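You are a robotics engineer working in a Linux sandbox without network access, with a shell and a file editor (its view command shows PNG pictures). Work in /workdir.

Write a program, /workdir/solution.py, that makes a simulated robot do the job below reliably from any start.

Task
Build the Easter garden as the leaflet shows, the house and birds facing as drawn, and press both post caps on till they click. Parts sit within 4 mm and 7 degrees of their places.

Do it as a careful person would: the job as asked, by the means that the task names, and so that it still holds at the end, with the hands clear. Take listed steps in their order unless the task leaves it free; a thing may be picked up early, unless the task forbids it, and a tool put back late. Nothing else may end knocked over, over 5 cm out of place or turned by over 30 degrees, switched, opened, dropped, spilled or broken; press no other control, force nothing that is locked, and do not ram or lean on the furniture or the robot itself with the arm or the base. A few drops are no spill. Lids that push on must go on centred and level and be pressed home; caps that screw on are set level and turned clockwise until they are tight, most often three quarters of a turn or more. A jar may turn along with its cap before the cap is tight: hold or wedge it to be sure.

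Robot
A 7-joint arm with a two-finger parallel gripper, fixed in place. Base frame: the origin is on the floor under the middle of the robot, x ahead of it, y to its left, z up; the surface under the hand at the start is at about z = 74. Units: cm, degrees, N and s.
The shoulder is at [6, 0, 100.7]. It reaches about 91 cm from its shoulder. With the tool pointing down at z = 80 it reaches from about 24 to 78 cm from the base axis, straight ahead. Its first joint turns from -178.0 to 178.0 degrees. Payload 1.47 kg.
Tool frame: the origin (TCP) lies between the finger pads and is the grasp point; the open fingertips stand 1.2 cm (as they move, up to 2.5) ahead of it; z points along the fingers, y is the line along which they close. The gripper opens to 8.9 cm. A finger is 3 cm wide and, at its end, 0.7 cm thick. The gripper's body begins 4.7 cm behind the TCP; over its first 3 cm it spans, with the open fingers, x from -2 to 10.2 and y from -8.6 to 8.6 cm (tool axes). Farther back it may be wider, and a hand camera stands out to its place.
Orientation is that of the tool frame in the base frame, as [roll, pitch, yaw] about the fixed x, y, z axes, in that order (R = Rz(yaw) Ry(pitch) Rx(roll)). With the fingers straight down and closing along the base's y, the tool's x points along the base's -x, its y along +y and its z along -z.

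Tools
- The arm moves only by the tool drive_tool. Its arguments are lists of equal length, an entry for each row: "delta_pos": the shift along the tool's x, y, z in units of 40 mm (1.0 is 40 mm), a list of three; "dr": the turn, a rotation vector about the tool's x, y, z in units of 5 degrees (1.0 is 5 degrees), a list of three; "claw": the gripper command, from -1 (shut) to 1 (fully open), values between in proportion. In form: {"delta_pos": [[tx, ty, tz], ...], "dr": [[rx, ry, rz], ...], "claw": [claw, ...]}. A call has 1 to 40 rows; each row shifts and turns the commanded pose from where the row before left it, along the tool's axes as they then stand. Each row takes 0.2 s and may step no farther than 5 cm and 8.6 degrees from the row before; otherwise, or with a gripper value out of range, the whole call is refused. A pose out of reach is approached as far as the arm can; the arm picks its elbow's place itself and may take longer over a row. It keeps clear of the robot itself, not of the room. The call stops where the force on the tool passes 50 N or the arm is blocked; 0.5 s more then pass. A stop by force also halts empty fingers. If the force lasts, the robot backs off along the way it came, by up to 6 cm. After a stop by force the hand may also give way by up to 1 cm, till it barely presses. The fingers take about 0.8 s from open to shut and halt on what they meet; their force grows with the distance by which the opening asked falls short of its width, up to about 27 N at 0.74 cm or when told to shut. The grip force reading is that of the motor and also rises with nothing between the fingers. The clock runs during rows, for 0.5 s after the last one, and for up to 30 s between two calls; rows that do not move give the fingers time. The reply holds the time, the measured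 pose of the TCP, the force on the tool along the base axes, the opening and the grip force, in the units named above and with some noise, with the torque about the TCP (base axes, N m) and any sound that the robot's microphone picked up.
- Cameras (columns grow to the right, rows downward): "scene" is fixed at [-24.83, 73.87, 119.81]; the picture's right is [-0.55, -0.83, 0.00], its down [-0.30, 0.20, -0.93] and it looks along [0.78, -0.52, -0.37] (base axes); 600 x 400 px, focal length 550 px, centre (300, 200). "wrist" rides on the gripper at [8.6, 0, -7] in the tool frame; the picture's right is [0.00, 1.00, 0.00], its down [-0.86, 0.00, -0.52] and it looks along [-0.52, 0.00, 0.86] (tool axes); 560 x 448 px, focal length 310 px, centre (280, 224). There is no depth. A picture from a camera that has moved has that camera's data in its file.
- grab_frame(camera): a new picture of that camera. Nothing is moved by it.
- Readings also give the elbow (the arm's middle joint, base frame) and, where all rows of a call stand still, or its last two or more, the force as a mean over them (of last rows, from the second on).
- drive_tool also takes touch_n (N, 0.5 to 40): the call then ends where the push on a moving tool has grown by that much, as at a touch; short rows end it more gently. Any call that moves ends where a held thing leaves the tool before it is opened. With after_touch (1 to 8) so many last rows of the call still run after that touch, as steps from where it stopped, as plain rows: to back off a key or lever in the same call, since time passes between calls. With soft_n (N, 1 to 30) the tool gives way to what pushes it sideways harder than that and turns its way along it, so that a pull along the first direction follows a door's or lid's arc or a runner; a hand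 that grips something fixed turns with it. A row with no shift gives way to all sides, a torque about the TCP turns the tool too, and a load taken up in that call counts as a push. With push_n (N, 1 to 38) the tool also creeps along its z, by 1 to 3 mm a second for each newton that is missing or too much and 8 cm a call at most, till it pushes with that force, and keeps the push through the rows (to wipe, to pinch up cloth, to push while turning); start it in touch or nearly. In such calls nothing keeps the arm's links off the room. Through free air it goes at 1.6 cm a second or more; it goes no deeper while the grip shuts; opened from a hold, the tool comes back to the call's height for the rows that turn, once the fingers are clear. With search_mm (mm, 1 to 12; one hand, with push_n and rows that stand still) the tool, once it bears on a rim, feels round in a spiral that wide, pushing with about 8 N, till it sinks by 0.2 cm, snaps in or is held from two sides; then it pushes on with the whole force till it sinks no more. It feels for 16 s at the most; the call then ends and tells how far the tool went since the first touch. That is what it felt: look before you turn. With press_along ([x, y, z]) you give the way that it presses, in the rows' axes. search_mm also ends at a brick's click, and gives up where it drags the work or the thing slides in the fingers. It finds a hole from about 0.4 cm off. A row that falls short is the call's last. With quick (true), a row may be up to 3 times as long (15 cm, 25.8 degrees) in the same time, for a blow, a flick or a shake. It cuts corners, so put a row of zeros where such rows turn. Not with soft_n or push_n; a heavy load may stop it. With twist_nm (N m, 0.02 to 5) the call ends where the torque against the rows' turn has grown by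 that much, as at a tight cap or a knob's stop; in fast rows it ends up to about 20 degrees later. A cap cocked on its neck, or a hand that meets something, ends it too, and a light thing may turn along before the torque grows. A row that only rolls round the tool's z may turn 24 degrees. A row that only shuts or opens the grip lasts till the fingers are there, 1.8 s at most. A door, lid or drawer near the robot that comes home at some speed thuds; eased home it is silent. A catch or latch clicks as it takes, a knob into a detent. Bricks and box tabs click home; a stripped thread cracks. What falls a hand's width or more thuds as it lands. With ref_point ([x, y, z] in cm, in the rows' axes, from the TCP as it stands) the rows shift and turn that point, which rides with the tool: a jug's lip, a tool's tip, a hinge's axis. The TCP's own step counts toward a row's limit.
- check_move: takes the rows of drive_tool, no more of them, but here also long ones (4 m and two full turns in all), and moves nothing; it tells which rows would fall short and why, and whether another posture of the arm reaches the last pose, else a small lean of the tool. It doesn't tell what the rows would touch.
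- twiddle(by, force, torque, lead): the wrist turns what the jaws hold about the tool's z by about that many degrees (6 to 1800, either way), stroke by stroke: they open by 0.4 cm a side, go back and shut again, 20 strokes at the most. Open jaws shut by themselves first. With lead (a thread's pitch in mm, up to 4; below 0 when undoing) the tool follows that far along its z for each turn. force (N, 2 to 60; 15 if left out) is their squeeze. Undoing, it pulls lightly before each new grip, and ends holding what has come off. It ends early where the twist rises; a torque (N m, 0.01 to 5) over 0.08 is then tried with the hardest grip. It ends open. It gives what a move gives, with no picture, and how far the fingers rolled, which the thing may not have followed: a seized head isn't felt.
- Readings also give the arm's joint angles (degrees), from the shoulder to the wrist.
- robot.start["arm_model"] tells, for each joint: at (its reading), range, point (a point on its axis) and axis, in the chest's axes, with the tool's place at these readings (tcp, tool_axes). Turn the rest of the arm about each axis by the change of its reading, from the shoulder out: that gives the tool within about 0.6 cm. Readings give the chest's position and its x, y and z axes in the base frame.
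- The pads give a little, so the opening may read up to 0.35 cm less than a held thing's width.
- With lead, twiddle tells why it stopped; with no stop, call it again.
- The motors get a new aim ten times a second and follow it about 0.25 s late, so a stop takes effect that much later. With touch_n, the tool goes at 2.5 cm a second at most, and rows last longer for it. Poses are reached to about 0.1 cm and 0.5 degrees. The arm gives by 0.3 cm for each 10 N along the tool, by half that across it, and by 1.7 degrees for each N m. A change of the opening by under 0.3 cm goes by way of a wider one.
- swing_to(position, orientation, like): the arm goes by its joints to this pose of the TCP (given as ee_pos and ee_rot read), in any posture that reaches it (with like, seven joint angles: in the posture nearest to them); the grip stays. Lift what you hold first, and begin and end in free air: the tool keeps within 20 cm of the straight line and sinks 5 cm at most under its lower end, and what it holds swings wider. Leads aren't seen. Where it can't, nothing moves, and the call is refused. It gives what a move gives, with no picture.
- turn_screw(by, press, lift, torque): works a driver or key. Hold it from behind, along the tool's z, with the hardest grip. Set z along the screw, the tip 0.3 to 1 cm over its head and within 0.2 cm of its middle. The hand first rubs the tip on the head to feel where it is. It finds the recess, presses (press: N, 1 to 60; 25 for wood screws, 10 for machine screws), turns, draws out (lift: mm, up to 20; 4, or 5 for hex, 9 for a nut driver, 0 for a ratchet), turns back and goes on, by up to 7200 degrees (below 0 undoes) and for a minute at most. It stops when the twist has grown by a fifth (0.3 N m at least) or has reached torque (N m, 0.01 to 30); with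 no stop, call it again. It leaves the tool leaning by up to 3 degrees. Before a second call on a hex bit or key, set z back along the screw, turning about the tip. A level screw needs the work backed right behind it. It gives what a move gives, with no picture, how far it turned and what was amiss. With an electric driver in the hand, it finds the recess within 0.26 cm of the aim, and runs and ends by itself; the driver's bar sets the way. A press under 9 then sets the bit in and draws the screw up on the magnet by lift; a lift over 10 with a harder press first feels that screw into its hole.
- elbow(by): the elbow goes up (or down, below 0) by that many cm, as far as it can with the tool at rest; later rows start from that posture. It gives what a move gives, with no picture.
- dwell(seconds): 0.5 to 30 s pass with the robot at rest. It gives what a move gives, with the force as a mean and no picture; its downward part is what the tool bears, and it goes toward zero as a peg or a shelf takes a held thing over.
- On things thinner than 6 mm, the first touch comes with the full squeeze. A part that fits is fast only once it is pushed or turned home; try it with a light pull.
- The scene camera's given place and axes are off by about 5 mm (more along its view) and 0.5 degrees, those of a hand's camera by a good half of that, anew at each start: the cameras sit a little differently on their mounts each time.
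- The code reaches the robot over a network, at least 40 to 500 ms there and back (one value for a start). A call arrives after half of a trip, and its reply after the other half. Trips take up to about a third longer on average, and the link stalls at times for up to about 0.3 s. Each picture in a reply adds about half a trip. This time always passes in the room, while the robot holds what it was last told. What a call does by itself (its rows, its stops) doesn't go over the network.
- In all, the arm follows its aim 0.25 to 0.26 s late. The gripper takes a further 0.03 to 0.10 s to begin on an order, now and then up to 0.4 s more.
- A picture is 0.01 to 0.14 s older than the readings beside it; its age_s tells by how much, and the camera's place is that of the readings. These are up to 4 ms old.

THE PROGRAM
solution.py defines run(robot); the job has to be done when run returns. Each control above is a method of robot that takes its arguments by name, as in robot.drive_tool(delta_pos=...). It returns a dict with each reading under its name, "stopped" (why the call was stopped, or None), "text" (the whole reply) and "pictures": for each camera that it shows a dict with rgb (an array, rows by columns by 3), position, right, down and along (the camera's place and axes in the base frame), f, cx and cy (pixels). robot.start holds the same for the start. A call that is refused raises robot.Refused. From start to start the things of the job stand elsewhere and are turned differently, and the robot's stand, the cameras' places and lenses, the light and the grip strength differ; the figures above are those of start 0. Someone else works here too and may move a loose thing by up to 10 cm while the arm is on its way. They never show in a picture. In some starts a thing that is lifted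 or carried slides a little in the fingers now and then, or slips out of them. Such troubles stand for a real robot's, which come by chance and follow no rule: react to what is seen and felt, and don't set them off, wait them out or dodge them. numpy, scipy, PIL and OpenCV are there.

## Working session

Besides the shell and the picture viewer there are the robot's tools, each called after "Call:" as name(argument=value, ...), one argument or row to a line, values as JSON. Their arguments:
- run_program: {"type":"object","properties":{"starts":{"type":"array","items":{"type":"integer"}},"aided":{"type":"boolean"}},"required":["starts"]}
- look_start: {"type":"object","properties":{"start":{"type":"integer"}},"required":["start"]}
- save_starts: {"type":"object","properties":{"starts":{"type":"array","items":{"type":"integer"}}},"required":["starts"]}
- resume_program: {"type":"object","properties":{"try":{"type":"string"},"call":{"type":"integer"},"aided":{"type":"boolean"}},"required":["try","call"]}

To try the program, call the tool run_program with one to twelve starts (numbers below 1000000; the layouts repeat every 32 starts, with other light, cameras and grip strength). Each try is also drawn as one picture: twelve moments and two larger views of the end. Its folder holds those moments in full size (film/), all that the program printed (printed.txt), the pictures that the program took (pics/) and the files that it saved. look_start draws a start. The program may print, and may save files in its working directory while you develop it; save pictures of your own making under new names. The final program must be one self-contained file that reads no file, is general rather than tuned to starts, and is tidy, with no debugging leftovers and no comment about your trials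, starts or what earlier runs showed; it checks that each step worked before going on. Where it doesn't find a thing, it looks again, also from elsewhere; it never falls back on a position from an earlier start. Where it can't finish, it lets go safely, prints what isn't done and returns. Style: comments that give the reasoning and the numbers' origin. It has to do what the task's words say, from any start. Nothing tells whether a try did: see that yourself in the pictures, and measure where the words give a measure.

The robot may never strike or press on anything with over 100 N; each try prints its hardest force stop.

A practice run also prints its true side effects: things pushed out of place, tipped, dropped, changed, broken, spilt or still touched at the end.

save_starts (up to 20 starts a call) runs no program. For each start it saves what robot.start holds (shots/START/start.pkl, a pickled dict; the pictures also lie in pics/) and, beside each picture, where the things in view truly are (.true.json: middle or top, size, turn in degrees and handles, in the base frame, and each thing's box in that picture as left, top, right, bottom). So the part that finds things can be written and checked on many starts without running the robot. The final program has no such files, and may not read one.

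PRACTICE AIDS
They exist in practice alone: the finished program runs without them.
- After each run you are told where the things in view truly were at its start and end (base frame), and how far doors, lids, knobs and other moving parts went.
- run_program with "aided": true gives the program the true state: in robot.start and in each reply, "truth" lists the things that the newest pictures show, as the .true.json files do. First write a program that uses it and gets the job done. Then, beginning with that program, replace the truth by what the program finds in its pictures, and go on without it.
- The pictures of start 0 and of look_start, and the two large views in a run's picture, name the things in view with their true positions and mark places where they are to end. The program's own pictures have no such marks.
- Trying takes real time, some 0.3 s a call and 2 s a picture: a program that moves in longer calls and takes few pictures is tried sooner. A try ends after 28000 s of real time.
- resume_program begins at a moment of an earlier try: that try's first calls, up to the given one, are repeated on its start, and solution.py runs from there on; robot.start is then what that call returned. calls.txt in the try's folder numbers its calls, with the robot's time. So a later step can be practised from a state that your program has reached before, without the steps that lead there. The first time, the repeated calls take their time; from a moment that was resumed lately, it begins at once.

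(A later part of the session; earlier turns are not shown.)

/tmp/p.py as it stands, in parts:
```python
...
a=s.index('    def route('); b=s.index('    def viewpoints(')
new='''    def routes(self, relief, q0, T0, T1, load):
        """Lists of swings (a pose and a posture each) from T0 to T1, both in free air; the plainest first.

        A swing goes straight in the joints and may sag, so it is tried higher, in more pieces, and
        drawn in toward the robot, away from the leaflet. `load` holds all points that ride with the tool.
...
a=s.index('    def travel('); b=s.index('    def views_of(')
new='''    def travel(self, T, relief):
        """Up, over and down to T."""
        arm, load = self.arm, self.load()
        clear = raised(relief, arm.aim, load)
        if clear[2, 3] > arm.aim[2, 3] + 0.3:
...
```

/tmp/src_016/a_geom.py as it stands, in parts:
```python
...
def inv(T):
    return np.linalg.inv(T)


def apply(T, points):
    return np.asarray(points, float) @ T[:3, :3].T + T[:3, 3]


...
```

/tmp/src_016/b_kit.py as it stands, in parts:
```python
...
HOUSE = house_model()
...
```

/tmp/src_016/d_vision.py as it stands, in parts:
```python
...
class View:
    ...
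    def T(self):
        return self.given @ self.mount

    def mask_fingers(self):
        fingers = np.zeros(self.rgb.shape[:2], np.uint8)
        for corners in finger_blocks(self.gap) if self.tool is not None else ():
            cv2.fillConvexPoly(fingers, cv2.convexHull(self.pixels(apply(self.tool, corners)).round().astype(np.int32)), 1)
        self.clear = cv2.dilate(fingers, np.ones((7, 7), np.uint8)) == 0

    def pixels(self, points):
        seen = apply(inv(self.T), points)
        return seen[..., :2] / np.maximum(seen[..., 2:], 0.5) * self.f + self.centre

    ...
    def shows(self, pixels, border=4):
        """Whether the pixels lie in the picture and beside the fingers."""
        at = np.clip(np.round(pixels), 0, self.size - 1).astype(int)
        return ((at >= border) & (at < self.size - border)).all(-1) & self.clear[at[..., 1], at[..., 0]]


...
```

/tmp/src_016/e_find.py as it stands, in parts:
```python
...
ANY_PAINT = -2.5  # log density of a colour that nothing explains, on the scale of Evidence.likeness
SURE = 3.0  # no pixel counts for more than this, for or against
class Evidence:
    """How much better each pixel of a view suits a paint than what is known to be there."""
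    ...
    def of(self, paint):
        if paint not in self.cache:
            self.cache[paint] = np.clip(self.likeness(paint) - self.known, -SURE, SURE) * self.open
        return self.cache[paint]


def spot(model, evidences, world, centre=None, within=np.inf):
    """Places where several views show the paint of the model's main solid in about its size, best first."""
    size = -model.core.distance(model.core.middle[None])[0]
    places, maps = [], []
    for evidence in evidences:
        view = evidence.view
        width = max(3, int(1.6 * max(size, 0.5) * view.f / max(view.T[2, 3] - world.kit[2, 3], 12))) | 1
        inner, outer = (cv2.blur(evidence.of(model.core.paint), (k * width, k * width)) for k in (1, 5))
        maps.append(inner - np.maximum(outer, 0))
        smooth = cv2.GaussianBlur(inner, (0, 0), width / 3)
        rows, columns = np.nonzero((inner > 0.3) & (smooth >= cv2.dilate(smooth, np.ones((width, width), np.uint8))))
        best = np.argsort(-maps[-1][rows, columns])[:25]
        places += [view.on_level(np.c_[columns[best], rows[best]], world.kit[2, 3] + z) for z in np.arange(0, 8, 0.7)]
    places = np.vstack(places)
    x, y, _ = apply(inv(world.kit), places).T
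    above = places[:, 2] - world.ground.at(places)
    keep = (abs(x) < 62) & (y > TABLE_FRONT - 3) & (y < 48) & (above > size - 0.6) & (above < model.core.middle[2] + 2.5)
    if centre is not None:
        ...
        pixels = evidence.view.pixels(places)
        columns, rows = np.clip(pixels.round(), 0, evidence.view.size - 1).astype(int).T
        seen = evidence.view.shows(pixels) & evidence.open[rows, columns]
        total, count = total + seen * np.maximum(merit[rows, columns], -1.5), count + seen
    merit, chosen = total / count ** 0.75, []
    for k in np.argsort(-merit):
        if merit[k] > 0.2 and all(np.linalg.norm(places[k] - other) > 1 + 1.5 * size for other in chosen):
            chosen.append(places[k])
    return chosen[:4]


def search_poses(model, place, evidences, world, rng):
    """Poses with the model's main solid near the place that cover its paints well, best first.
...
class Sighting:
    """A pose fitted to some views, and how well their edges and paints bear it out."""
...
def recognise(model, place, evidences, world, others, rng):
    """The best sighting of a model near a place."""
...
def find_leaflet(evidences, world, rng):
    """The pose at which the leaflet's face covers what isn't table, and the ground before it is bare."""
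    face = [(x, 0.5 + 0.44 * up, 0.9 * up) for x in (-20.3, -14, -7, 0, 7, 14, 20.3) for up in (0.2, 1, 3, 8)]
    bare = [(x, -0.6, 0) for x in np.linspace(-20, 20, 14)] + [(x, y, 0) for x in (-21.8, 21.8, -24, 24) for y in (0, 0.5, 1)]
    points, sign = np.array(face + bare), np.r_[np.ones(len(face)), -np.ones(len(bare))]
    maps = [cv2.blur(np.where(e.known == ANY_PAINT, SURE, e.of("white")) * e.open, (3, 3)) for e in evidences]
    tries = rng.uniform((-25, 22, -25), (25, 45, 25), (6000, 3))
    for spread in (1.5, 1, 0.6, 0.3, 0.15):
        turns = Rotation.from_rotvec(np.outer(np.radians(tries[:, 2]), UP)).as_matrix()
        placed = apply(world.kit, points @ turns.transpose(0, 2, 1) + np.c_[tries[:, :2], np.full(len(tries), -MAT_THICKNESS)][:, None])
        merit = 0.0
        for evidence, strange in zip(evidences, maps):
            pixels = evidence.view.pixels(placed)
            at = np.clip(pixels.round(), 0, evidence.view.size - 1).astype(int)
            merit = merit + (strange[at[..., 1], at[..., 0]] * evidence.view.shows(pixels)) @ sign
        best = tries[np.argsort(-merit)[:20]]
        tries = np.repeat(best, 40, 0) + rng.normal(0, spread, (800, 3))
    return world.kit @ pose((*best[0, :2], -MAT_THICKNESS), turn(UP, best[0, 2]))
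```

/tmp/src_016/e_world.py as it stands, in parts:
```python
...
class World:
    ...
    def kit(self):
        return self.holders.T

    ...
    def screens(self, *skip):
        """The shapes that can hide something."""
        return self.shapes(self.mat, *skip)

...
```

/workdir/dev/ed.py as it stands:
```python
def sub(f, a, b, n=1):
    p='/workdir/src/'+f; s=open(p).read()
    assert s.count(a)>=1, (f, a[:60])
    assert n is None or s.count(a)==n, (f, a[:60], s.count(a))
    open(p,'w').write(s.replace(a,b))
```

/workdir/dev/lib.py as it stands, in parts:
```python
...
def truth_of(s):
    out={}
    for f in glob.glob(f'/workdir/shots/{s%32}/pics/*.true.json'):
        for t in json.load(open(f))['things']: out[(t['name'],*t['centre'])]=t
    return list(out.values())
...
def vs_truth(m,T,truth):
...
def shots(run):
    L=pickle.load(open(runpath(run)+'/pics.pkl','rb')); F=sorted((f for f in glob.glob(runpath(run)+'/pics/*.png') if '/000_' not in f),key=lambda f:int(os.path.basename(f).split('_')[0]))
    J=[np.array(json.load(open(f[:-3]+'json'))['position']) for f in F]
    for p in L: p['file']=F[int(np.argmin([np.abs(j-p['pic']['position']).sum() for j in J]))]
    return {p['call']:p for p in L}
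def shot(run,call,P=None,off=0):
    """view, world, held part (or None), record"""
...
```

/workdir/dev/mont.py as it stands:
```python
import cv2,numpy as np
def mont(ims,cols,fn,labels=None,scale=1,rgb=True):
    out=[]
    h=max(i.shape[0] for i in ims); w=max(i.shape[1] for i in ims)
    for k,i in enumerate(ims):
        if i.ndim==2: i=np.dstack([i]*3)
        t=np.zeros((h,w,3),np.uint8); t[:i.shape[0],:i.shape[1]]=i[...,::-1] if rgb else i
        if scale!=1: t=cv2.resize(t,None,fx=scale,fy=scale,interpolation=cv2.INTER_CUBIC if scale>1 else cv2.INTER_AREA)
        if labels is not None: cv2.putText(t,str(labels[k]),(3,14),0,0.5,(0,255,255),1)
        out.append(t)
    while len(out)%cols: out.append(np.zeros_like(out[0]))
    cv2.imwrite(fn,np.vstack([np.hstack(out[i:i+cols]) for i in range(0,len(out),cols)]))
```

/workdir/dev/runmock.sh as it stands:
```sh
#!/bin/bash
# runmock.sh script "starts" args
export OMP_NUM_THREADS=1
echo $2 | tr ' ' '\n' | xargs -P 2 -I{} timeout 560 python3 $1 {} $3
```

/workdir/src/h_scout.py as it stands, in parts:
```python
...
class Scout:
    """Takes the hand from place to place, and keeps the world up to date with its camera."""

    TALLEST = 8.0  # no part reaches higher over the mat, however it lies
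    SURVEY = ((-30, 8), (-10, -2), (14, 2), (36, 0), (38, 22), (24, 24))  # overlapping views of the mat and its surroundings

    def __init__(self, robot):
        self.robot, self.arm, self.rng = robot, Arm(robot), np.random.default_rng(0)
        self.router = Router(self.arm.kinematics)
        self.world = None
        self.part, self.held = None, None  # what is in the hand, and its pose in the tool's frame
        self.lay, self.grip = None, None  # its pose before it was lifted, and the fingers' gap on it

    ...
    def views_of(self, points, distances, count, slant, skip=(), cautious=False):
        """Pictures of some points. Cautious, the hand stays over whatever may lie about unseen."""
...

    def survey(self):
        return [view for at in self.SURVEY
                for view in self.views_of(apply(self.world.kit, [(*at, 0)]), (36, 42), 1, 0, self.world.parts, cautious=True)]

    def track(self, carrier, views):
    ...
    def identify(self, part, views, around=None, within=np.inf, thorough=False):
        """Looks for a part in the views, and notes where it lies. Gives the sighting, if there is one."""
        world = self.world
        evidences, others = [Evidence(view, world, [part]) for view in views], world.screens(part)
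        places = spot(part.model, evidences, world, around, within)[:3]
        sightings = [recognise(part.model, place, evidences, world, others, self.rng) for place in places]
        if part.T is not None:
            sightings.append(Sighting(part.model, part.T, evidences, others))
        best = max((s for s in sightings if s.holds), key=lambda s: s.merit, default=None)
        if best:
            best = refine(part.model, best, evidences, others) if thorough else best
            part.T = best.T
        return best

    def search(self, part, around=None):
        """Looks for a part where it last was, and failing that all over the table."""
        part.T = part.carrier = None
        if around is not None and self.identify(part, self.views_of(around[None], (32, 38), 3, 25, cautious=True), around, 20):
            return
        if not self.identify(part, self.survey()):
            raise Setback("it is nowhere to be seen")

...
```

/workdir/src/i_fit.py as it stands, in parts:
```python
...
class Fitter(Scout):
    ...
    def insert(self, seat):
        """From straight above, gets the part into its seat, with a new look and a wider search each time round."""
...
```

View /workdir/v/a.png

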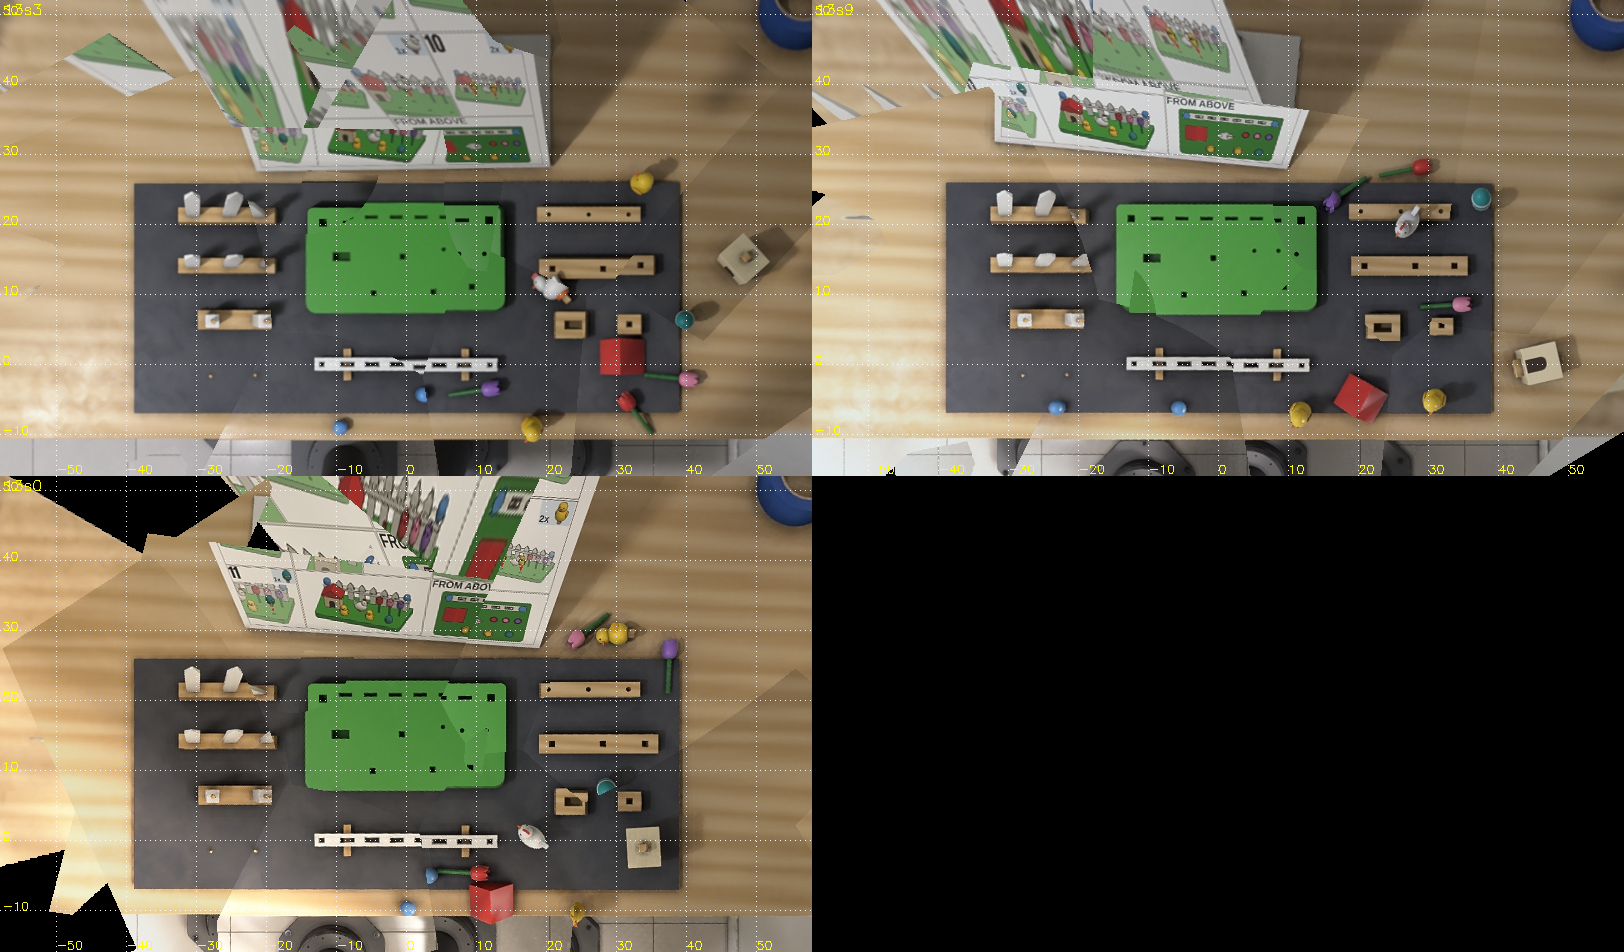

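```bash
cd /workdir/dev && cat > t31.py <<'EOF'
from lib import *
def load(run):
    P=shots(run); calls=[c for c in P if P[c]['cam']=='wrist' and c<=23]; last=P[max(calls)]
    vs=[shot(run,c,P)[0] for c in calls]
    for v in vs: v.mount[:]=last['mount']; v.mask_fingers()
    W=shot(run,max(calls),P)[1]
    return vs,W
def vis(m): 
    m=np.clip(m/3,-1,1); return np.dstack([np.maximum(-m,0)*255,np.maximum(m,0)*255,m*0]).astype(np.uint8)
if __name__=='__main__':
  ims=[];L=[]
  for run,at in (('13s3',(47.4,14.5,3)),('13s9',(45.3,0,1.4))):
    vs,W=load(run); c=apply(W.kit,at)
    vs=[v for v in vs if v.shows(v.pixels(c),20)][-3:]
    for v in vs:
        e=Evidence(v,W); x,y=v.pixels(c).astype(int); sl=np.s_[max(0,y-60):y+60,max(0,x-60):x+60]
        ims.append(cv2.resize(np.hstack([v.rgb[sl],vis(e.of('cream'))[sl]]),None,fx=2,fy=2)); L.append(run)
        hsv=cv2.cvtColor(v.rgb/W.tint.astype(np.float32),cv2.COLOR_RGB2HSV); print(run,np.median(hsv[y-8:y+8,x-8:x+8].reshape(-1,3),0),np.exp(e.brightness[y,x]),np.median(hsv[sl].reshape(-1,3),0))
    E=[Evidence(v,W) for v in load(run)[0]]; pl=spot(HOUSE,E,W); print([apply(inv(W.kit),p).round(1) for p in pl])
    for p in pl[:3]:
        s=recognise(HOUSE,p,E,W,W.screens(),np.random.default_rng(0)); print(apply(inv(W.kit),s.T[:3,3]),s.support,s.paint,s.area)
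  vs,W=load('13s0'); W.leaflet.T=None
  for v in [vs[i] for i in (0,1,-1)]:
    e=Evidence(v,W); ims.append(cv2.resize(np.hstack([v.rgb,vis(np.where(e.known == ANY_PAINT, SURE, e.of("white")) * e.open)]),(480,192))); L.append('0')
  mont(ims,3,'../v/a.png',L)
EOF
OMP_NUM_THREADS=1 python3 t31.py
```

```text
13s3 [ 42.903   0.298 169.896] 2.6558237 [ 35.602   0.428 145.625]
13s3 [ 36.179   0.433 126.002] 2.1824317 [ 35.649   0.424 121.871]
[array([48.3, 13.7,  1.4]), array([-51.1,  -4.8,   1.4]), array([-49. ,  -3.5,   4.9]), array([-58.9,  -3.6,   1.4])]
[47.378 14.457 -0.656] 0.89516145 1.268137589739794 107.98065890784673
[-51.141  -8.51    2.824] 0.089469805 0.5094153952918113 53.3888787888334
[-51.409  -4.801  -0.551] 0.17918563 0.6737286451720584 49.29213369676418
13s9 [ 40.331   0.361 103.709] 1.1738664 [ 39.09    0.326 116.481]
13s9 [23.447  0.294 58.24 ] 0.8621778 [ 37.231   0.38  149.177]
[array([-45. ,  19.4,   2.1]), array([-41. ,  11. ,   3.5]), array([-45.4,   6.6,   2.1]), array([-61.8,  26.1,   4.9])]
[-48.772  18.31    0.751] 0.16710995 0.6271077306776296 94.7828922404003
[-41.682   9.597  -0.298] 0.10646947 0.7569694645334141 176.85588573337503
[-44.394   5.977  -0.531] 0.08485583 0.9477400772040334 154.35657231647673
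```

View /workdir/v/a.png

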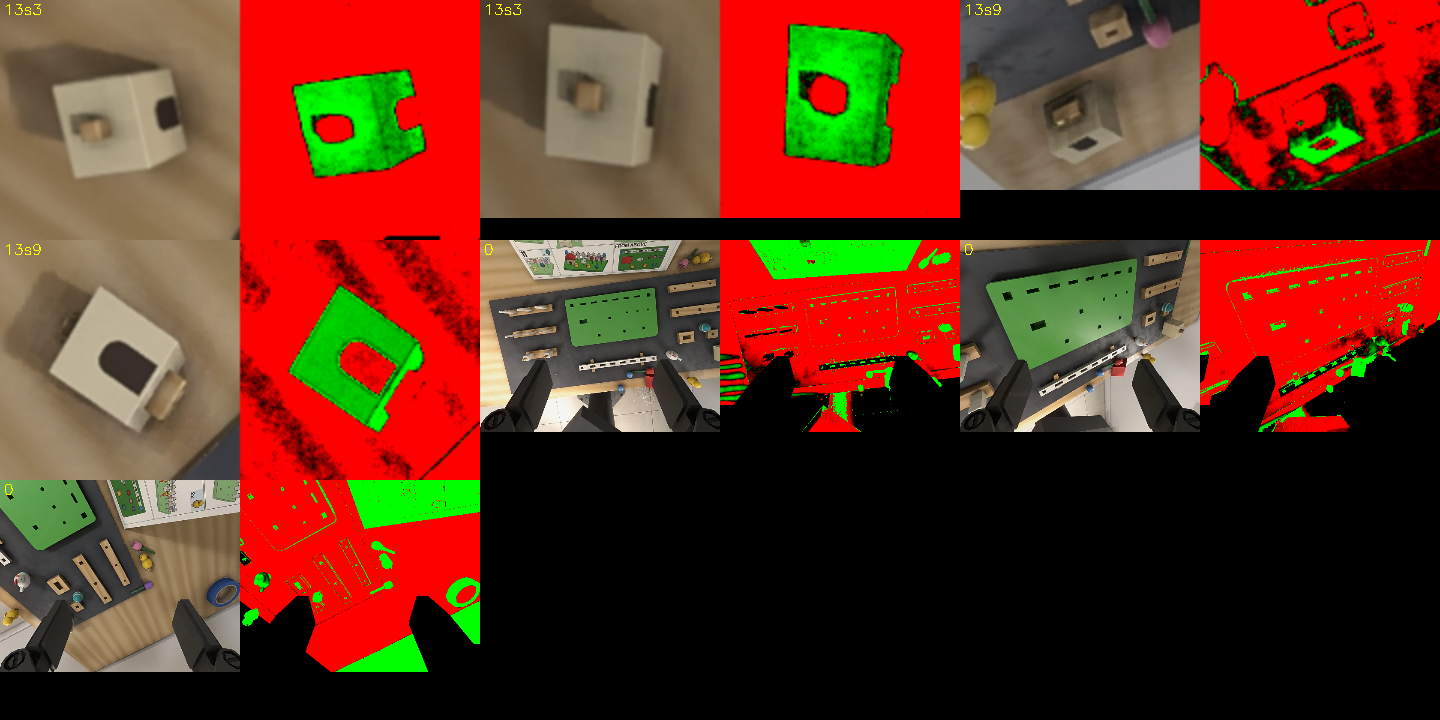

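```bash
cd /workdir/dev && cat > t32.py <<'EOF'
from t31 import *
for s in range(13):
    run=f'13s{s}' if s!=10 else '14s10'
    vs,W=load(run); W.leaflet.T=None
    for p in W.parts[9:]: p.T=None
    E=[Evidence(v,W) for v in vs]; out=[]
    for seed in range(3):
        for ev in (E[:1],E):
            T=inv(W.kit)@find_leaflet(ev,W,np.random.default_rng(seed)); out.append(f'{T[0,3]:.1f} {T[1,3]:.1f} {yaw(T):.0f}')
    print(s,len(vs),' | '.join(out))
EOF
OMP_NUM_THREADS=1 python3 t32.py
```

```text
0 10 -2.1 28.8 -4 | 10.4 28.2 -2 | -2.1 28.7 -4 | 10.1 28.1 -2 | -2.0 28.8 -4 | 10.1 28.2 -2
1 10 -10.1 29.4 1 | -9.5 29.4 2 | -10.2 29.4 1 | -9.5 29.4 2 | -10.0 29.4 1 | -9.6 29.4 2
2 10 0.8 29.3 1 | 1.0 29.2 1 | 0.7 29.3 0 | 1.0 29.2 1 | 0.9 29.2 1 | 1.0 29.1 1
3 10 -0.2 27.8 1 | -0.4 27.9 1 | -0.2 27.8 1 | -0.3 28.1 1 | -0.2 27.7 1 | -0.4 28.1 1
4 10 -1.6 30.0 -0 | -1.5 30.0 -0 | -1.6 29.9 -0 | -1.6 30.0 -0 | -1.6 30.0 -0 | -1.5 30.0 -0
5 10 -2.6 31.4 6 | -2.3 31.4 6 | -2.7 31.5 6 | -2.5 31.5 7 | -2.6 31.5 6 | -2.4 31.6 7
6 10 -8.6 29.4 5 | -8.3 29.6 6 | -8.6 29.4 6 | -8.8 29.4 5 | -8.6 29.4 5 | -8.8 29.5 5
7 10 -9.6 30.1 3 | -9.5 30.2 3 | -9.6 30.1 2 | -9.4 30.2 3 | -9.5 30.1 3 | -9.4 30.2 3
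8 10 -2.9 31.7 3 | -2.5 32.0 4 | -2.8 31.7 3 | -2.5 32.0 4 | -2.9 31.9 2 | -2.5 32.0 4
9 10 -11.5 29.7 -5 | -10.7 29.9 -5 | -11.5 29.7 -6 | -10.8 29.8 -5 | -11.5 29.7 -5 | -10.8 29.8 -5
10 10 -6.8 30.7 -5 | -6.7 30.7 -5 | -6.8 30.7 -5 | -6.7 30.7 -5 | -6.8 30.7 -5 | -6.7 30.7 -5
11 10 -12.1 27.6 -1 | -11.6 28.1 1 | -12.1 27.6 -1 | -11.7 28.1 0 | -12.1 27.6 -1 | -11.7 28.1 0
12 10 0.1 30.1 3 | 0.2 30.3 5 | 0.2 30.0 4 | -0.4 30.1 5 | 0.2 30.0 4 | -0.4 30.1 5
```

```bash
cd /workdir && cat > /tmp/e3.py <<'EOF'
import sys; sys.path.insert(0,'/workdir/dev')
from ed import sub
sub('e_find.py','''        merit = 0.0
        for evidence, strange in zip(evidences, maps):
            pixels = evidence.view.pixels(placed)
            at = np.clip(pixels.round(), 0, evidence.view.size - 1).astype(int)
            merit = merit + (strange[at[..., 1], at[..., 0]] * evidence.view.shows(pixels)) @ sign
        best = tries[np.argsort(-merit)[:20]]
''','''        total, count = 0.0, 0.3  # each point counts alike, however many views show it
        for evidence, strange in zip(evidences, maps):
            pixels = evidence.view.pixels(placed)
            at = np.clip(pixels.round(), 0, evidence.view.size - 1).astype(int)
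            seen = evidence.view.shows(pixels)
            total, count = total + seen * strange[at[..., 1], at[..., 0]], count + seen
        best = tries[np.argsort(-(total / count) @ sign)[:20]]
''')
sub('e_find.py','''    return chosen[:4]
''','''    return chosen
''')
EOF
python3 /tmp/e3.py; cd dev; OMP_NUM_THREADS=1 python3 t32.py & cat > t33.py <<'EOF'
from t31 import *
for s in range(13):
    run=f'13s{s}' if s!=10 else '14s10'
    vs,W=load(run); W.leaflet.T=None
    for p in W.parts[9:]: p.T=None
    E=[Evidence(v,W) for v in vs]; W.leaflet.T=find_leaflet(E,W,np.random.default_rng(0)); E=[Evidence(v,W) for v in vs]
    tr=[t for t in truth_of(s) if t['name']=='hen house']
    pl=spot(HOUSE,E,W)
    print(s,len(pl),[np.linalg.norm(p-tr[0]['centre']).round(0) for p in pl[:10]] if tr else None)
EOF
OMP_NUM_THREADS=1 python3 t33.py | sed 's/np.float64//g'; wait
```

```text
0 7 [(1.0), (3.0), (67.0), (79.0), (67.0), (76.0), (76.0)]
1 5 [(2.0), (69.0), (69.0), (70.0), (73.0)]
2 9 [(1.0), (3.0), (40.0), (22.0), (23.0), (67.0), (24.0), (62.0), (65.0)]
3 4 [(2.0), (100.0), (98.0), (108.0)]
4 1 [(1.0)]
5 2 [(1.0), (4.0)]
6 7 [(1.0), (86.0), (90.0), (87.0), (84.0), (80.0), (79.0)]
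7 12 [(1.0), (62.0), (63.0), (59.0), (67.0), (59.0), (65.0), (67.0), (78.0), (63.0)]
8 6 [(1.0), (89.0), (87.0), (93.0), (81.0), (91.0)]
9 17 [(92.0), (87.0), (91.0), (110.0), (88.0), (105.0), (96.0), (102.0), (92.0), (88.0)]
10 1 [(1.0)]
11 3 [(1.0), (3.0), (3.0)]
12 8 [(1.0), (54.0), (73.0), (64.0), (71.0), (62.0), (64.0), (60.0)]
0 10 -2.1 28.8 -4 | -2.0 28.9 -4 | -2.1 28.7 -4 | -2.0 28.9 -4 | -2.0 28.8 -4 | -1.9 28.8 -4
1 10 -10.1 29.4 1 | -9.9 29.5 2 | -10.2 29.4 1 | -9.7 29.5 2 | -10.0 29.4 1 | -9.7 29.5 2
2 10 0.8 29.3 1 | 0.9 29.3 1 | 0.7 29.3 0 | 0.8 29.3 1 | 0.9 29.2 1 | 0.8 29.4 1
3 10 -0.2 27.8 1 | -0.5 28.1 0 | -0.2 27.8 1 | -0.5 28.1 0 | -0.2 27.7 1 | -0.5 28.1 0
4 10 -1.6 30.0 -0 | -2.3 30.2 -1 | -1.6 29.9 -0 | -2.3 30.1 -1 | -1.6 30.0 -0 | -2.3 30.2 -1
5 10 -2.6 31.4 6 | -2.4 31.6 7 | -2.7 31.5 6 | -2.3 31.5 8 | -2.6 31.5 6 | -2.3 31.5 8
6 10 -8.6 29.4 5 | -8.8 29.7 5 | -8.6 29.4 6 | -8.7 29.7 5 | -8.6 29.4 5 | -8.6 29.7 5
7 10 -9.6 30.1 3 | -9.4 30.3 3 | -9.6 30.1 2 | -9.6 30.5 3 | -9.5 30.1 3 | -9.4 30.4 3
8 10 -2.9 31.7 3 | -2.5 32.0 4 | -2.8 31.7 3 | -2.5 32.0 4 | -2.9 31.9 2 | -2.5 32.0 4
9 10 -11.5 29.7 -5 | -10.9 29.9 -5 | -11.5 29.7 -6 | -10.7 29.9 -5 | -11.5 29.7 -5 | -10.8 30.0 -5
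10 10 -6.8 30.7 -5 | -6.6 31.0 -5 | -6.8 30.7 -5 | -6.6 31.0 -5 | -6.8 30.7 -5 | -6.7 30.9 -5
11 10 -12.1 27.6 -1 | -12.0 28.1 0 | -12.1 27.6 -1 | -11.8 28.0 0 | -12.1 27.6 -1 | -11.5 28.1 0
12 10 0.1 30.1 3 | 0.3 30.4 5 | 0.2 30.0 4 | 0.2 30.3 5 | 0.2 30.0 4 | 0.4 30.3 5
```

```bash
cd /workdir/dev && cat > t34.py <<'EOF'
from t31 import *
ims=[];L=[]
for run,idx in (('13s9',(0,4,5,6,7,8)),('13s7',(0,4,5))):
    vs,W=load(run)
    for p in W.parts[9:]: p.T=None
    for i in idx:
        v=vs[i]; e=Evidence(v,W); ims.append(cv2.resize(np.hstack([v.rgb,vis(e.of('cream'))]),(640,256))); L.append(f'{run} {i}')
mont(ims,2,'../v/a.png',L)
EOF
OMP_NUM_THREADS=1 python3 t34.py
```

```text
(no output)
```

View /workdir/v/a.png

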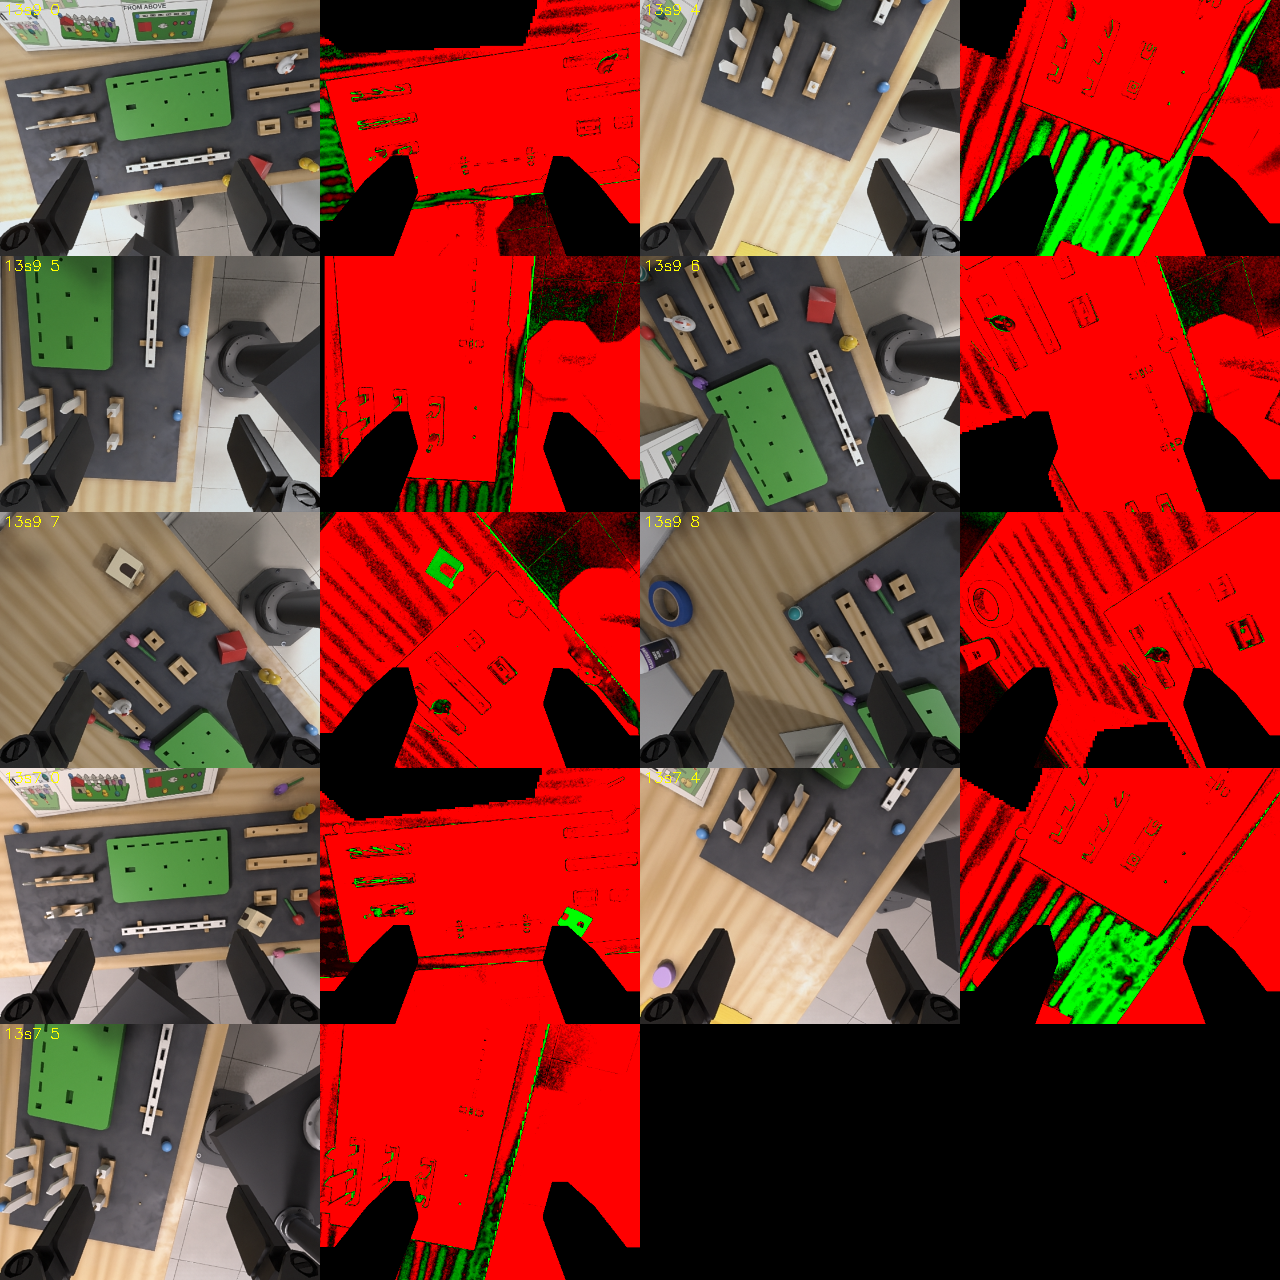

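```bash
cd /workdir && cat > /tmp/e4.py <<'EOF'
import sys; sys.path.insert(0,'/workdir/dev')
from ed import sub
sub('e_find.py','''        inner, outer = (cv2.blur(evidence.of(model.core.paint), (k * width, k * width)) for k in (1, 5))
        maps.append(inner - np.maximum(outer, 0))
''','''        # A door or an eye may lie in its middle, and glare on the table has the like all round.
        inner, outer = (cv2.blur(np.maximum(evidence.of(model.core.paint), least), (k * width, k * width)) for k, least in ((1, -1.5), (5, 0)))
        maps.append(inner - 2 * outer)
''')
sub('h_scout.py','''SURVEY = ((-30, 8), (-10, -2), (14, 2), (36, 0), (38, 22), (24, 24))''','''SURVEY = ((-30, 8), (-10, -2), (14, 2), (36, -2), (48, 10), (38, 24), (24, 24))''')
sub('h_scout.py','''        places = spot(part.model, evidences, world, around, within)[:3]
        sightings = [recognise(part.model, place, evidences, world, others, self.rng) for place in places]
        if part.T is not None:
            sightings.append(Sighting(part.model, part.T, evidences, others))
''','''        sightings = [] if part.T is None else [Sighting(part.model, part.T, evidences, others)]
        for rank, place in enumerate(spot(part.model, evidences, world, around, within)[:8]):
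            if rank >= 2 and any(s.holds and s.support > 0.7 for s in sightings):
                break
            sightings.append(recognise(part.model, place, evidences, world, others, self.rng))
''')
sub('h_scout.py','''    def survey(self):
        return [view for at in self.SURVEY
                for view in self.views_of(apply(self.world.kit, [(*at, 0)]), (36, 42), 1, 0, self.world.parts, cautious=True)]
''','''    def survey(self, spots=SURVEY, slant=0):
        return [view for at in spots
                for view in self.views_of(apply(self.world.kit, [(*at, 0)]), (36, 42), 1, slant, self.world.parts, cautious=True)]
''')
sub('h_scout.py','''        if not self.identify(part, self.survey()):
            raise''','''        # Each search looks from new places, behind the plate and at the mat's far left too.
        spots = np.array(self.SURVEY + ((4, 22), (-18, 24), (-42, 14))) + self.rng.uniform(-4, 4, 2)
        if not self.identify(part, self.survey(spots, self.rng.uniform(0, 35))):
            raise''')
EOF
python3 /tmp/e4.py; cd dev; cat > t35.py <<'EOF'
from t31 import *
import sys
for s in map(int,sys.argv[1:]):
    run=f'13s{s}' if s!=10 else '14s10'
    vs,W=load(run); W.leaflet.T=None; old=[p.T for p in W.parts]
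    for p in W.parts[9:]: p.T=None
    t=time.time();E=[Evidence(v,W) for v in vs]; W.leaflet.T=find_leaflet(E,W,np.random.default_rng(0))
    J=Scout.__new__(Scout); J.world=W; J.rng=np.random.default_rng(0); out=[]
    for p in W.parts[9:]:
        r=J.identify(p,vs)
        d=min([np.linalg.norm(apply(p.T,p.model.middle)-apply(o,p.model.middle)) for q,o in zip(W.parts,old) if q.model is p.model and o is not None]+[99]) if r else -1
        if not r or d>0.6 or r.support<.7: out.append(f"{p.name} {d:.1f} "+(f'{r.support:.2f} {vs_truth(p.model,p.T,truth_of(s))}' if r else 'NONE'))
    print(s,f'{time.time()-t:.0f}s',out)
    if s!=10:
        path=f'../runs/013_start{s}/world.pkl'; pickle.dump([t.T for t in (W.leaflet,*W.parts)],open(path,'wb'))
EOF
./runmock.sh t35.py "0 1 2 3 4 5 6 7 8 9 10 11 12"
```

```text
0 17s ['roof 99.0 0.86 d [-0.07  0.01 -0.04] tilt 11/9 dyaw -1.9', 'house 99.0 0.95 d [ 0.04 -0.01 -0.03] tilt 0/0 dyaw 0.2', 'hen 99.0 0.93 d [ 0.03 -0.06  0.02] tilt 0/0 dyaw 0.2', 'chick 99.0 0.92 tilt 95', 'chick 99.0 0.95 d [ 0.05 -0.05  0.01] tilt 0/0 dyaw -1.3', 'egg 99.0 0.96 tilt 0', 'cap 99.0 0.98 tilt 0', 'cap 99.0 0.97 tilt 0', 'red tulip 99.0 0.90 d [-0.06 -0.08 -0.04] tilt 82/83 dyaw -0.7', 'pink tulip 99.0 0.97 d [-0.08  0.03  0.06] tilt 82/83 dyaw 0.2', 'purple tulip 99.0 0.93 d [0.   0.08 0.01] tilt 89/89 dyaw -0.5']
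1 18s ['roof 99.0 0.91 d [-0.12  0.02 -0.02] tilt 0/0 dyaw -0.5', 'house 99.0 0.92 d [-0.1  0.   0.1] tilt 38/36 dyaw 0.6', 'hen 99.0 0.90 d [-0.13  0.02  0.04] tilt 0/0 dyaw -0.4', 'chick 99.0 0.93 tilt 0', 'chick 99.0 0.95 d [-0.08  0.02  0.03] tilt 0/0 dyaw 0.9', 'egg 99.0 0.96 tilt 0', 'cap 99.0 0.98 tilt 0', 'cap 99.0 1.00 tilt 0', 'red tulip 99.0 0.93 d [-0.22 -0.05 -0.03] tilt 83/83 dyaw 1.1', 'pink tulip 99.0 0.90 d [-0.08 -0.05  0.11] tilt 85/83 dyaw 1.3', 'purple tulip 99.0 0.83 d [-0.26  0.05 -0.  ] tilt 89/89 dyaw 0.4']
3 18s ['roof 99.0 0.90 d [0.   0.06 0.02] tilt 0/0 dyaw 0.3', 'house 99.0 0.90 d [-0.01  0.06 -0.05] tilt 0/0 dyaw 0.1', 'hen 99.0 0.83 d [-0.05  0.   -0.03] tilt 90/90 dyaw 0.3', 'chick 99.0 0.83 d [-0.   -0.01  0.04] tilt 0/0 dyaw -13.0', 'chick 99.0 0.90 tilt 0', 'egg 99.0 0.85 tilt 4', 'cap 99.0 0.87 tilt 0', 'cap 99.0 0.93 tilt 0', 'red tulip 99.0 0.88 d [ 0.01  0.15 -0.06] tilt 78/78 dyaw 2.1', 'pink tulip 99.0 0.75 d [-0.    0.06 -0.01] tilt 90/89 dyaw -0.3', 'purple tulip 99.0 0.71 d [-0.08 -0.05 -0.02] tilt 82/83 dyaw 0.1']
2 22s ['roof 99.0 0.91 d [ 0.05  0.1  -0.08] tilt 0/0 dyaw 0.3', 'house 99.0 0.96 d [ 0.03 -0.03 -0.05] tilt 0/0 dyaw -0.3', 'hen 99.0 0.94 d [ 0.07  0.11 -0.07] tilt 0/0 dyaw 0.7', 'chick 99.0 0.96 d [0.04 0.07 0.04] tilt 0/0 dyaw -0.5', 'chick 99.0 0.86 tilt 3', 'egg 99.0 0.95 tilt 0', 'cap 99.0 0.99 tilt 23', 'cap 99.0 0.98 tilt 74', 'red tulip 99.0 0.86 d [-0.02  0.06 -0.01] tilt 83/83 dyaw 2.2', 'pink tulip 99.0 0.90 d [ 0.09  0.1  -0.02] tilt 82/83 dyaw -1.0', 'purple tulip 99.0 0.90 d [ 0.03  0.1  -0.05] tilt 77/77 dyaw 2.5']
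4 16s ['roof 99.0 0.61 d [0.26 0.1  0.4 ] tilt 12/0 dyaw -0.8', 'house 99.0 0.86 d [ 0.03 -0.05  0.08] tilt 0/0 dyaw 180.0', 'hen 99.0 0.87 d [ 0.11 -0.01  0.15] tilt 0/0 dyaw 0.2', 'chick 99.0 0.87 d [ 0.03 -0.05  0.17] tilt 0/0 dyaw -4.8', 'chick 99.0 0.79 tilt 0', 'egg 99.0 0.91 tilt 0', 'cap 99.0 0.95 tilt 0', 'cap 99.0 0.99 tilt 36', 'red tulip 99.0 0.82 d [ 0.03 -0.11  0.1 ] tilt 82/83 dyaw -0.1', 'pink tulip 99.0 0.84 d [0.23 0.05 0.14] tilt 83/83 dyaw -0.2', 'purple tulip 99.0 0.89 d [ 0.03 -0.1   0.08] tilt 82/83 dyaw 1.7']
5 17s ['roof 99.0 0.81 d [ 0.04  0.04 -0.02] tilt 0/0 dyaw -0.2', 'house 99.0 0.87 d [ 0.04  0.03 -0.05] tilt 0/0 dyaw 0.0', 'hen 99.0 0.83 d [ 0.03  0.08 -0.09] tilt 0/0 dyaw -0.3', 'chick 99.0 0.82 d [0.08 0.05 0.01] tilt 0/0 dyaw 0.4', 'chick 99.0 0.86 tilt 0', 'egg 99.0 0.84 tilt 86', 'cap 99.0 0.96 tilt 58', 'cap 99.0 0.81 tilt 93', 'red tulip 99.0 0.83 d [ 0.07  0.1  -0.09] tilt 81/83 dyaw -1.6', 'pink tulip 99.0 0.81 d [-0.04  0.07  0.03] tilt 83/83 dyaw 1.3', 'purple tulip 99.0 0.87 d [ 0.08  0.12 -0.  ] tilt 82/83 dyaw -5.3']
6 15s ['roof 99.0 0.89 d [-0.06  0.02 -0.04] tilt 0/0 dyaw -0.2', 'house 99.0 0.88 d [-0.01 -0.05  0.03] tilt 0/0 dyaw -0.2', 'hen 99.0 0.87 d [-0.05  0.02 -0.03] tilt 0/0 dyaw 0.7', 'chick 99.0 0.81 tilt 0', 'chick 99.0 0.87 d [0.01 0.   0.11] tilt 3/0 dyaw 17.8', 'egg 99.0 0.91 tilt 0', 'cap 99.0 0.94 tilt 0', 'cap 99.0 0.90 tilt 86', 'red tulip 99.0 0.89 d [-0.12 -0.07  0.05] tilt 83/83 dyaw 2.0', 'pink tulip 99.0 0.88 d [-0.09  0.05  0.01] tilt 82/83 dyaw 0.6', 'purple tulip 99.0 0.83 d [-0.07 -0.01 -0.03] tilt 83/83 dyaw 1.7']
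7 16s ['roof 99.0 0.93 d [ 0.   -0.04 -0.1 ] tilt 0/0 dyaw -0.3', 'house 99.0 0.95 d [-0.02 -0.   -0.11] tilt 0/0 dyaw 0.6', 'hen 99.0 0.87 d [ 0.02 -0.04 -0.05] tilt 0/0 dyaw 0.6', 'chick 99.0 0.87 tilt 0', 'chick 99.0 0.73 d [ 0.27 -0.05  0.06] tilt 8/0 dyaw -97.2', 'egg 99.0 0.92 tilt 0', 'cap 99.0 0.96 tilt 0', 'cap 99.0 0.93 tilt 13', 'red tulip 99.0 0.89 d [ 0.07 -0.13 -0.04] tilt 83/83 dyaw 1.5', 'pink tulip 99.0 0.88 d [-0.06  0.   -0.07] tilt 84/83 dyaw 149.0', 'purple tulip 99.0 0.89 d [ 0.01 -0.09 -0.07] tilt 83/83 dyaw 2.3']
8 16s ['roof 99.0 0.86 d [0.06 0.04 0.02] tilt 0/0 dyaw -0.1', 'house 99.0 0.84 d [0.03 0.01 0.03] tilt 0/0 dyaw -0.0', 'hen 99.0 0.81 d [0.08 0.06 0.04] tilt 0/0 dyaw -0.1', 'chick 99.0 0.70 d [-0.03  0.08  0.06] tilt 0/0 dyaw -6.3', 'chick 99.0 0.92 tilt 96', 'egg 99.0 0.81 tilt 0', 'cap 99.0 0.93 tilt 0', 'cap 99.0 0.88 tilt 19', 'red tulip 99.0 0.87 d [0.07 0.08 0.06] tilt 83/83 dyaw -1.6', 'pink tulip 99.0 0.74 d [ 0.04 -0.06  0.08] tilt 83/83 dyaw -1.6', 'purple tulip 99.0 0.79 d [0.13 0.02 0.07] tilt 89/89 dyaw -0.7']
9 15s ['roof 99.0 0.96 d [ 0.04  0.07 -0.1 ] tilt 0/0 dyaw -0.2', 'house -1.0 NONE', 'hen 99.0 0.88 d [ 0.07  0.11 -0.1 ] tilt 0/0 dyaw 0.2', 'chick 99.0 0.90 tilt 0', 'chick 99.0 0.87 d [ 0.06  0.03 -0.04] tilt 0/0 dyaw -10.0', 'egg 99.0 0.94 tilt 0', 'cap 99.0 0.91 tilt 0', 'cap 99.0 0.93 tilt 0', 'red tulip 99.0 0.91 d [ 0.05  0.09 -0.07] tilt 83/83 dyaw 1.4', 'pink tulip 99.0 0.90 d [ 0.13  0.07 -0.07] tilt 83/83 dyaw 0.8', 'purple tulip 99.0 0.87 d [-0.1   0.11 -0.1 ] tilt 81/81 dyaw -1.6']
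10 15s ['roof 99.0 0.82 d [-0.03  0.06  0.08] tilt 0/0 dyaw 0.6', 'house 99.0 0.86 d [0.   0.   0.01] tilt 0/0 dyaw 0.1', 'hen 99.0 0.81 d [-0.03  0.    0.11] tilt 0/0 dyaw 0.5', 'chick 99.0 0.73 tilt 9', 'chick 99.0 0.75 d [-0.24  0.1   0.04] tilt 10/0 dyaw -82.1', 'egg 99.0 0.83 tilt 0', 'cap 99.0 0.85 tilt 0', 'cap 99.0 0.85 tilt 19', 'red tulip 99.0 0.67 d [ 0.   -0.05  0.05] tilt 90/89 dyaw 0.2', 'pink tulip 99.0 0.80 d [-0.09  0.01  0.17] tilt 83/83 dyaw 1.9', 'purple tulip 99.0 0.80 d [-0.01  0.02  0.1 ] tilt 83/83 dyaw -1.9']
11 14s ['roof 99.0 0.80 d [-0.02  0.23  0.06] tilt 7/6 dyaw 0.9', 'house 99.0 0.96 d [ 0.01 -0.01 -0.04] tilt 0/0 dyaw 0.4', 'hen 99.0 0.94 d [ 0.02 -0.01  0.01] tilt 0/0 dyaw 1.2', 'chick 99.0 0.95 tilt 0', 'chick 99.0 0.94 d [-0.01 -0.01  0.04] tilt 0/0 dyaw -0.1', 'egg 99.0 0.98 tilt 86', 'cap 99.0 0.94 tilt 0', 'cap 99.0 0.96 tilt 0', 'red tulip 99.0 0.89 d [ 0.02 -0.04 -0.03] tilt 90/89 dyaw 1.7', 'pink tulip 99.0 0.94 d [-0.05  0.05  0.03] tilt 83/83 dyaw -1.5', 'purple tulip 99.0 0.90 d [ 0.05 -0.01  0.05] tilt 83/83 dyaw -1.6']
12 15s ['roof 99.0 0.73 d [ 0.    0.02 -0.11] tilt 9/9 dyaw 0.6', 'house 99.0 0.83 d [ 0.02 -0.01 -0.05] tilt 0/0 dyaw 0.0', 'hen 99.0 0.79 d [-0.01 -0.01  0.05] tilt 0/0 dyaw 1.0', 'chick 99.0 0.79 d [ 0.03 -0.13  0.03] tilt 0/0 dyaw 0.4', 'chick 99.0 0.76 tilt 12', 'egg 99.0 0.83 tilt 0', 'cap 99.0 0.85 tilt 82', 'cap 99.0 0.97 tilt 0', 'red tulip 99.0 0.88 d [ 0.03 -0.1   0.08] tilt 84/83 dyaw 1.6', 'pink tulip 99.0 0.81 d [-0.03  0.03 -0.41] tilt 78/81 dyaw 0.5', 'purple tulip 99.0 0.73 d [ 0.04 -0.08 -0.06] tilt 83/83 dyaw 0.5']
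```

```bash
cd /workdir/dev; cat > t36.py <<'EOF'
from t31 import *
vs,W=load('13s9'); W.leaflet.T=None
for p in W.parts[9:]: p.T=None
E=[Evidence(v,W) for v in vs]; W.leaflet.T=find_leaflet(E,W,np.random.default_rng(0)); E=[Evidence(v,W) for v in vs]
c=apply(W.kit,(45.3,0.1,1.4)); pl=spot(HOUSE,E,W); print([apply(inv(W.kit),p).round(0).tolist() for p in pl])
for i,e in enumerate(E):
    v=e.view; x,y=v.pixels(c).astype(int)
    if v.shows(v.pixels(c)):
        w=max(3,int(1.6*2*v.f/(v.T[2,3]-W.kit[2,3])))|1; print(i,x,y,w,np.linalg.norm(v.T[:3,3]-c),cv2.blur(np.maximum(e.of('cream'),-1.5),(w,w))[y,x],cv2.blur(np.maximum(e.of('cream'),0),(5*w,5*w))[y,x])
s=recognise(HOUSE,c,E,W,W.screens(),np.random.default_rng(0)); print(s.support,s.paint,s.area,vs_truth(HOUSE,s.T,truth_of(9)))
EOF
OMP_NUM_THREADS=1 python3 t36.py
```

```text
[[46.0, -0.0, 4.0], [-62.0, 26.0, 5.0]]
2 230 413 43 64.08055279703716 -0.3309662 0.08759592
7 219 100 27 35.66996270794621 0.16080484 0.27888244
0.87254876 1.0324034945040375 89.6120002035806 d [ 0.02  0.13 -0.07] tilt 92/90 dyaw -0.2
```

```bash
cd /workdir/dev; cat >> t36.py <<'EOF'
for seed in range(4):
    s=recognise(HOUSE,pl[0],E,W,W.screens(),np.random.default_rng(seed)); print(s.support,s.paint,s.area,vs_truth(HOUSE,s.T,truth_of(9)))
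    print([vs_truth(HOUSE,T,truth_of(9)) for T in search_poses(HOUSE,pl[0],[e for e in E if e.view.shows(e.view.pixels(pl[0]), -20)],W,np.random.default_rng(seed))[:2]])
print([i for i,e in enumerate(E) if e.view.shows(e.view.pixels(pl[0]), -20)], E[2].view.pixels(pl[0]))
EOF
OMP_NUM_THREADS=1 python3 t36.py | tail -9
```

```text
0.41657004 0.16411499928454779 103.5836026356495 d [ 0.58 -0.49  1.03] tilt 134/90 dyaw -3.2
['d [-0.27  0.22  1.51] tilt 67/90 dyaw -123.5', 'd [ 0.07 -0.02  1.24] tilt 62/90 dyaw -119.2']
0.55452967 0.3496992109488333 88.26572755944551 d [0.03 0.1  1.75] tilt 26/90 dyaw -1.2
['d [-0.04  0.38  1.85] tilt 27/90 dyaw -5.2', 'd [0.23 0.12 1.8 ] tilt 61/90 dyaw 74.0']
0.49526802 0.49664859299237263 91.20839665643823 d [ 0.05 -0.47  1.1 ] tilt 68/90 dyaw -13.7
['d [ 0.15 -0.51  1.11] tilt 69/90 dyaw -14.6', 'd [-0.02  0.15  1.47] tilt 38/90 dyaw -4.3']
0.5167056 0.272334670697988 87.77238140205291 d [-0.21  0.41  1.51] tilt 92/90 dyaw -176.6
['d [-0.21  0.26  1.28] tilt 95/90 dyaw -170.1', 'd [0.29 0.05 2.03] tilt 140/90 dyaw -78.4']
[0, 2, 4, 5, 6, 7, 8, 9] [233.795 432.816]
```

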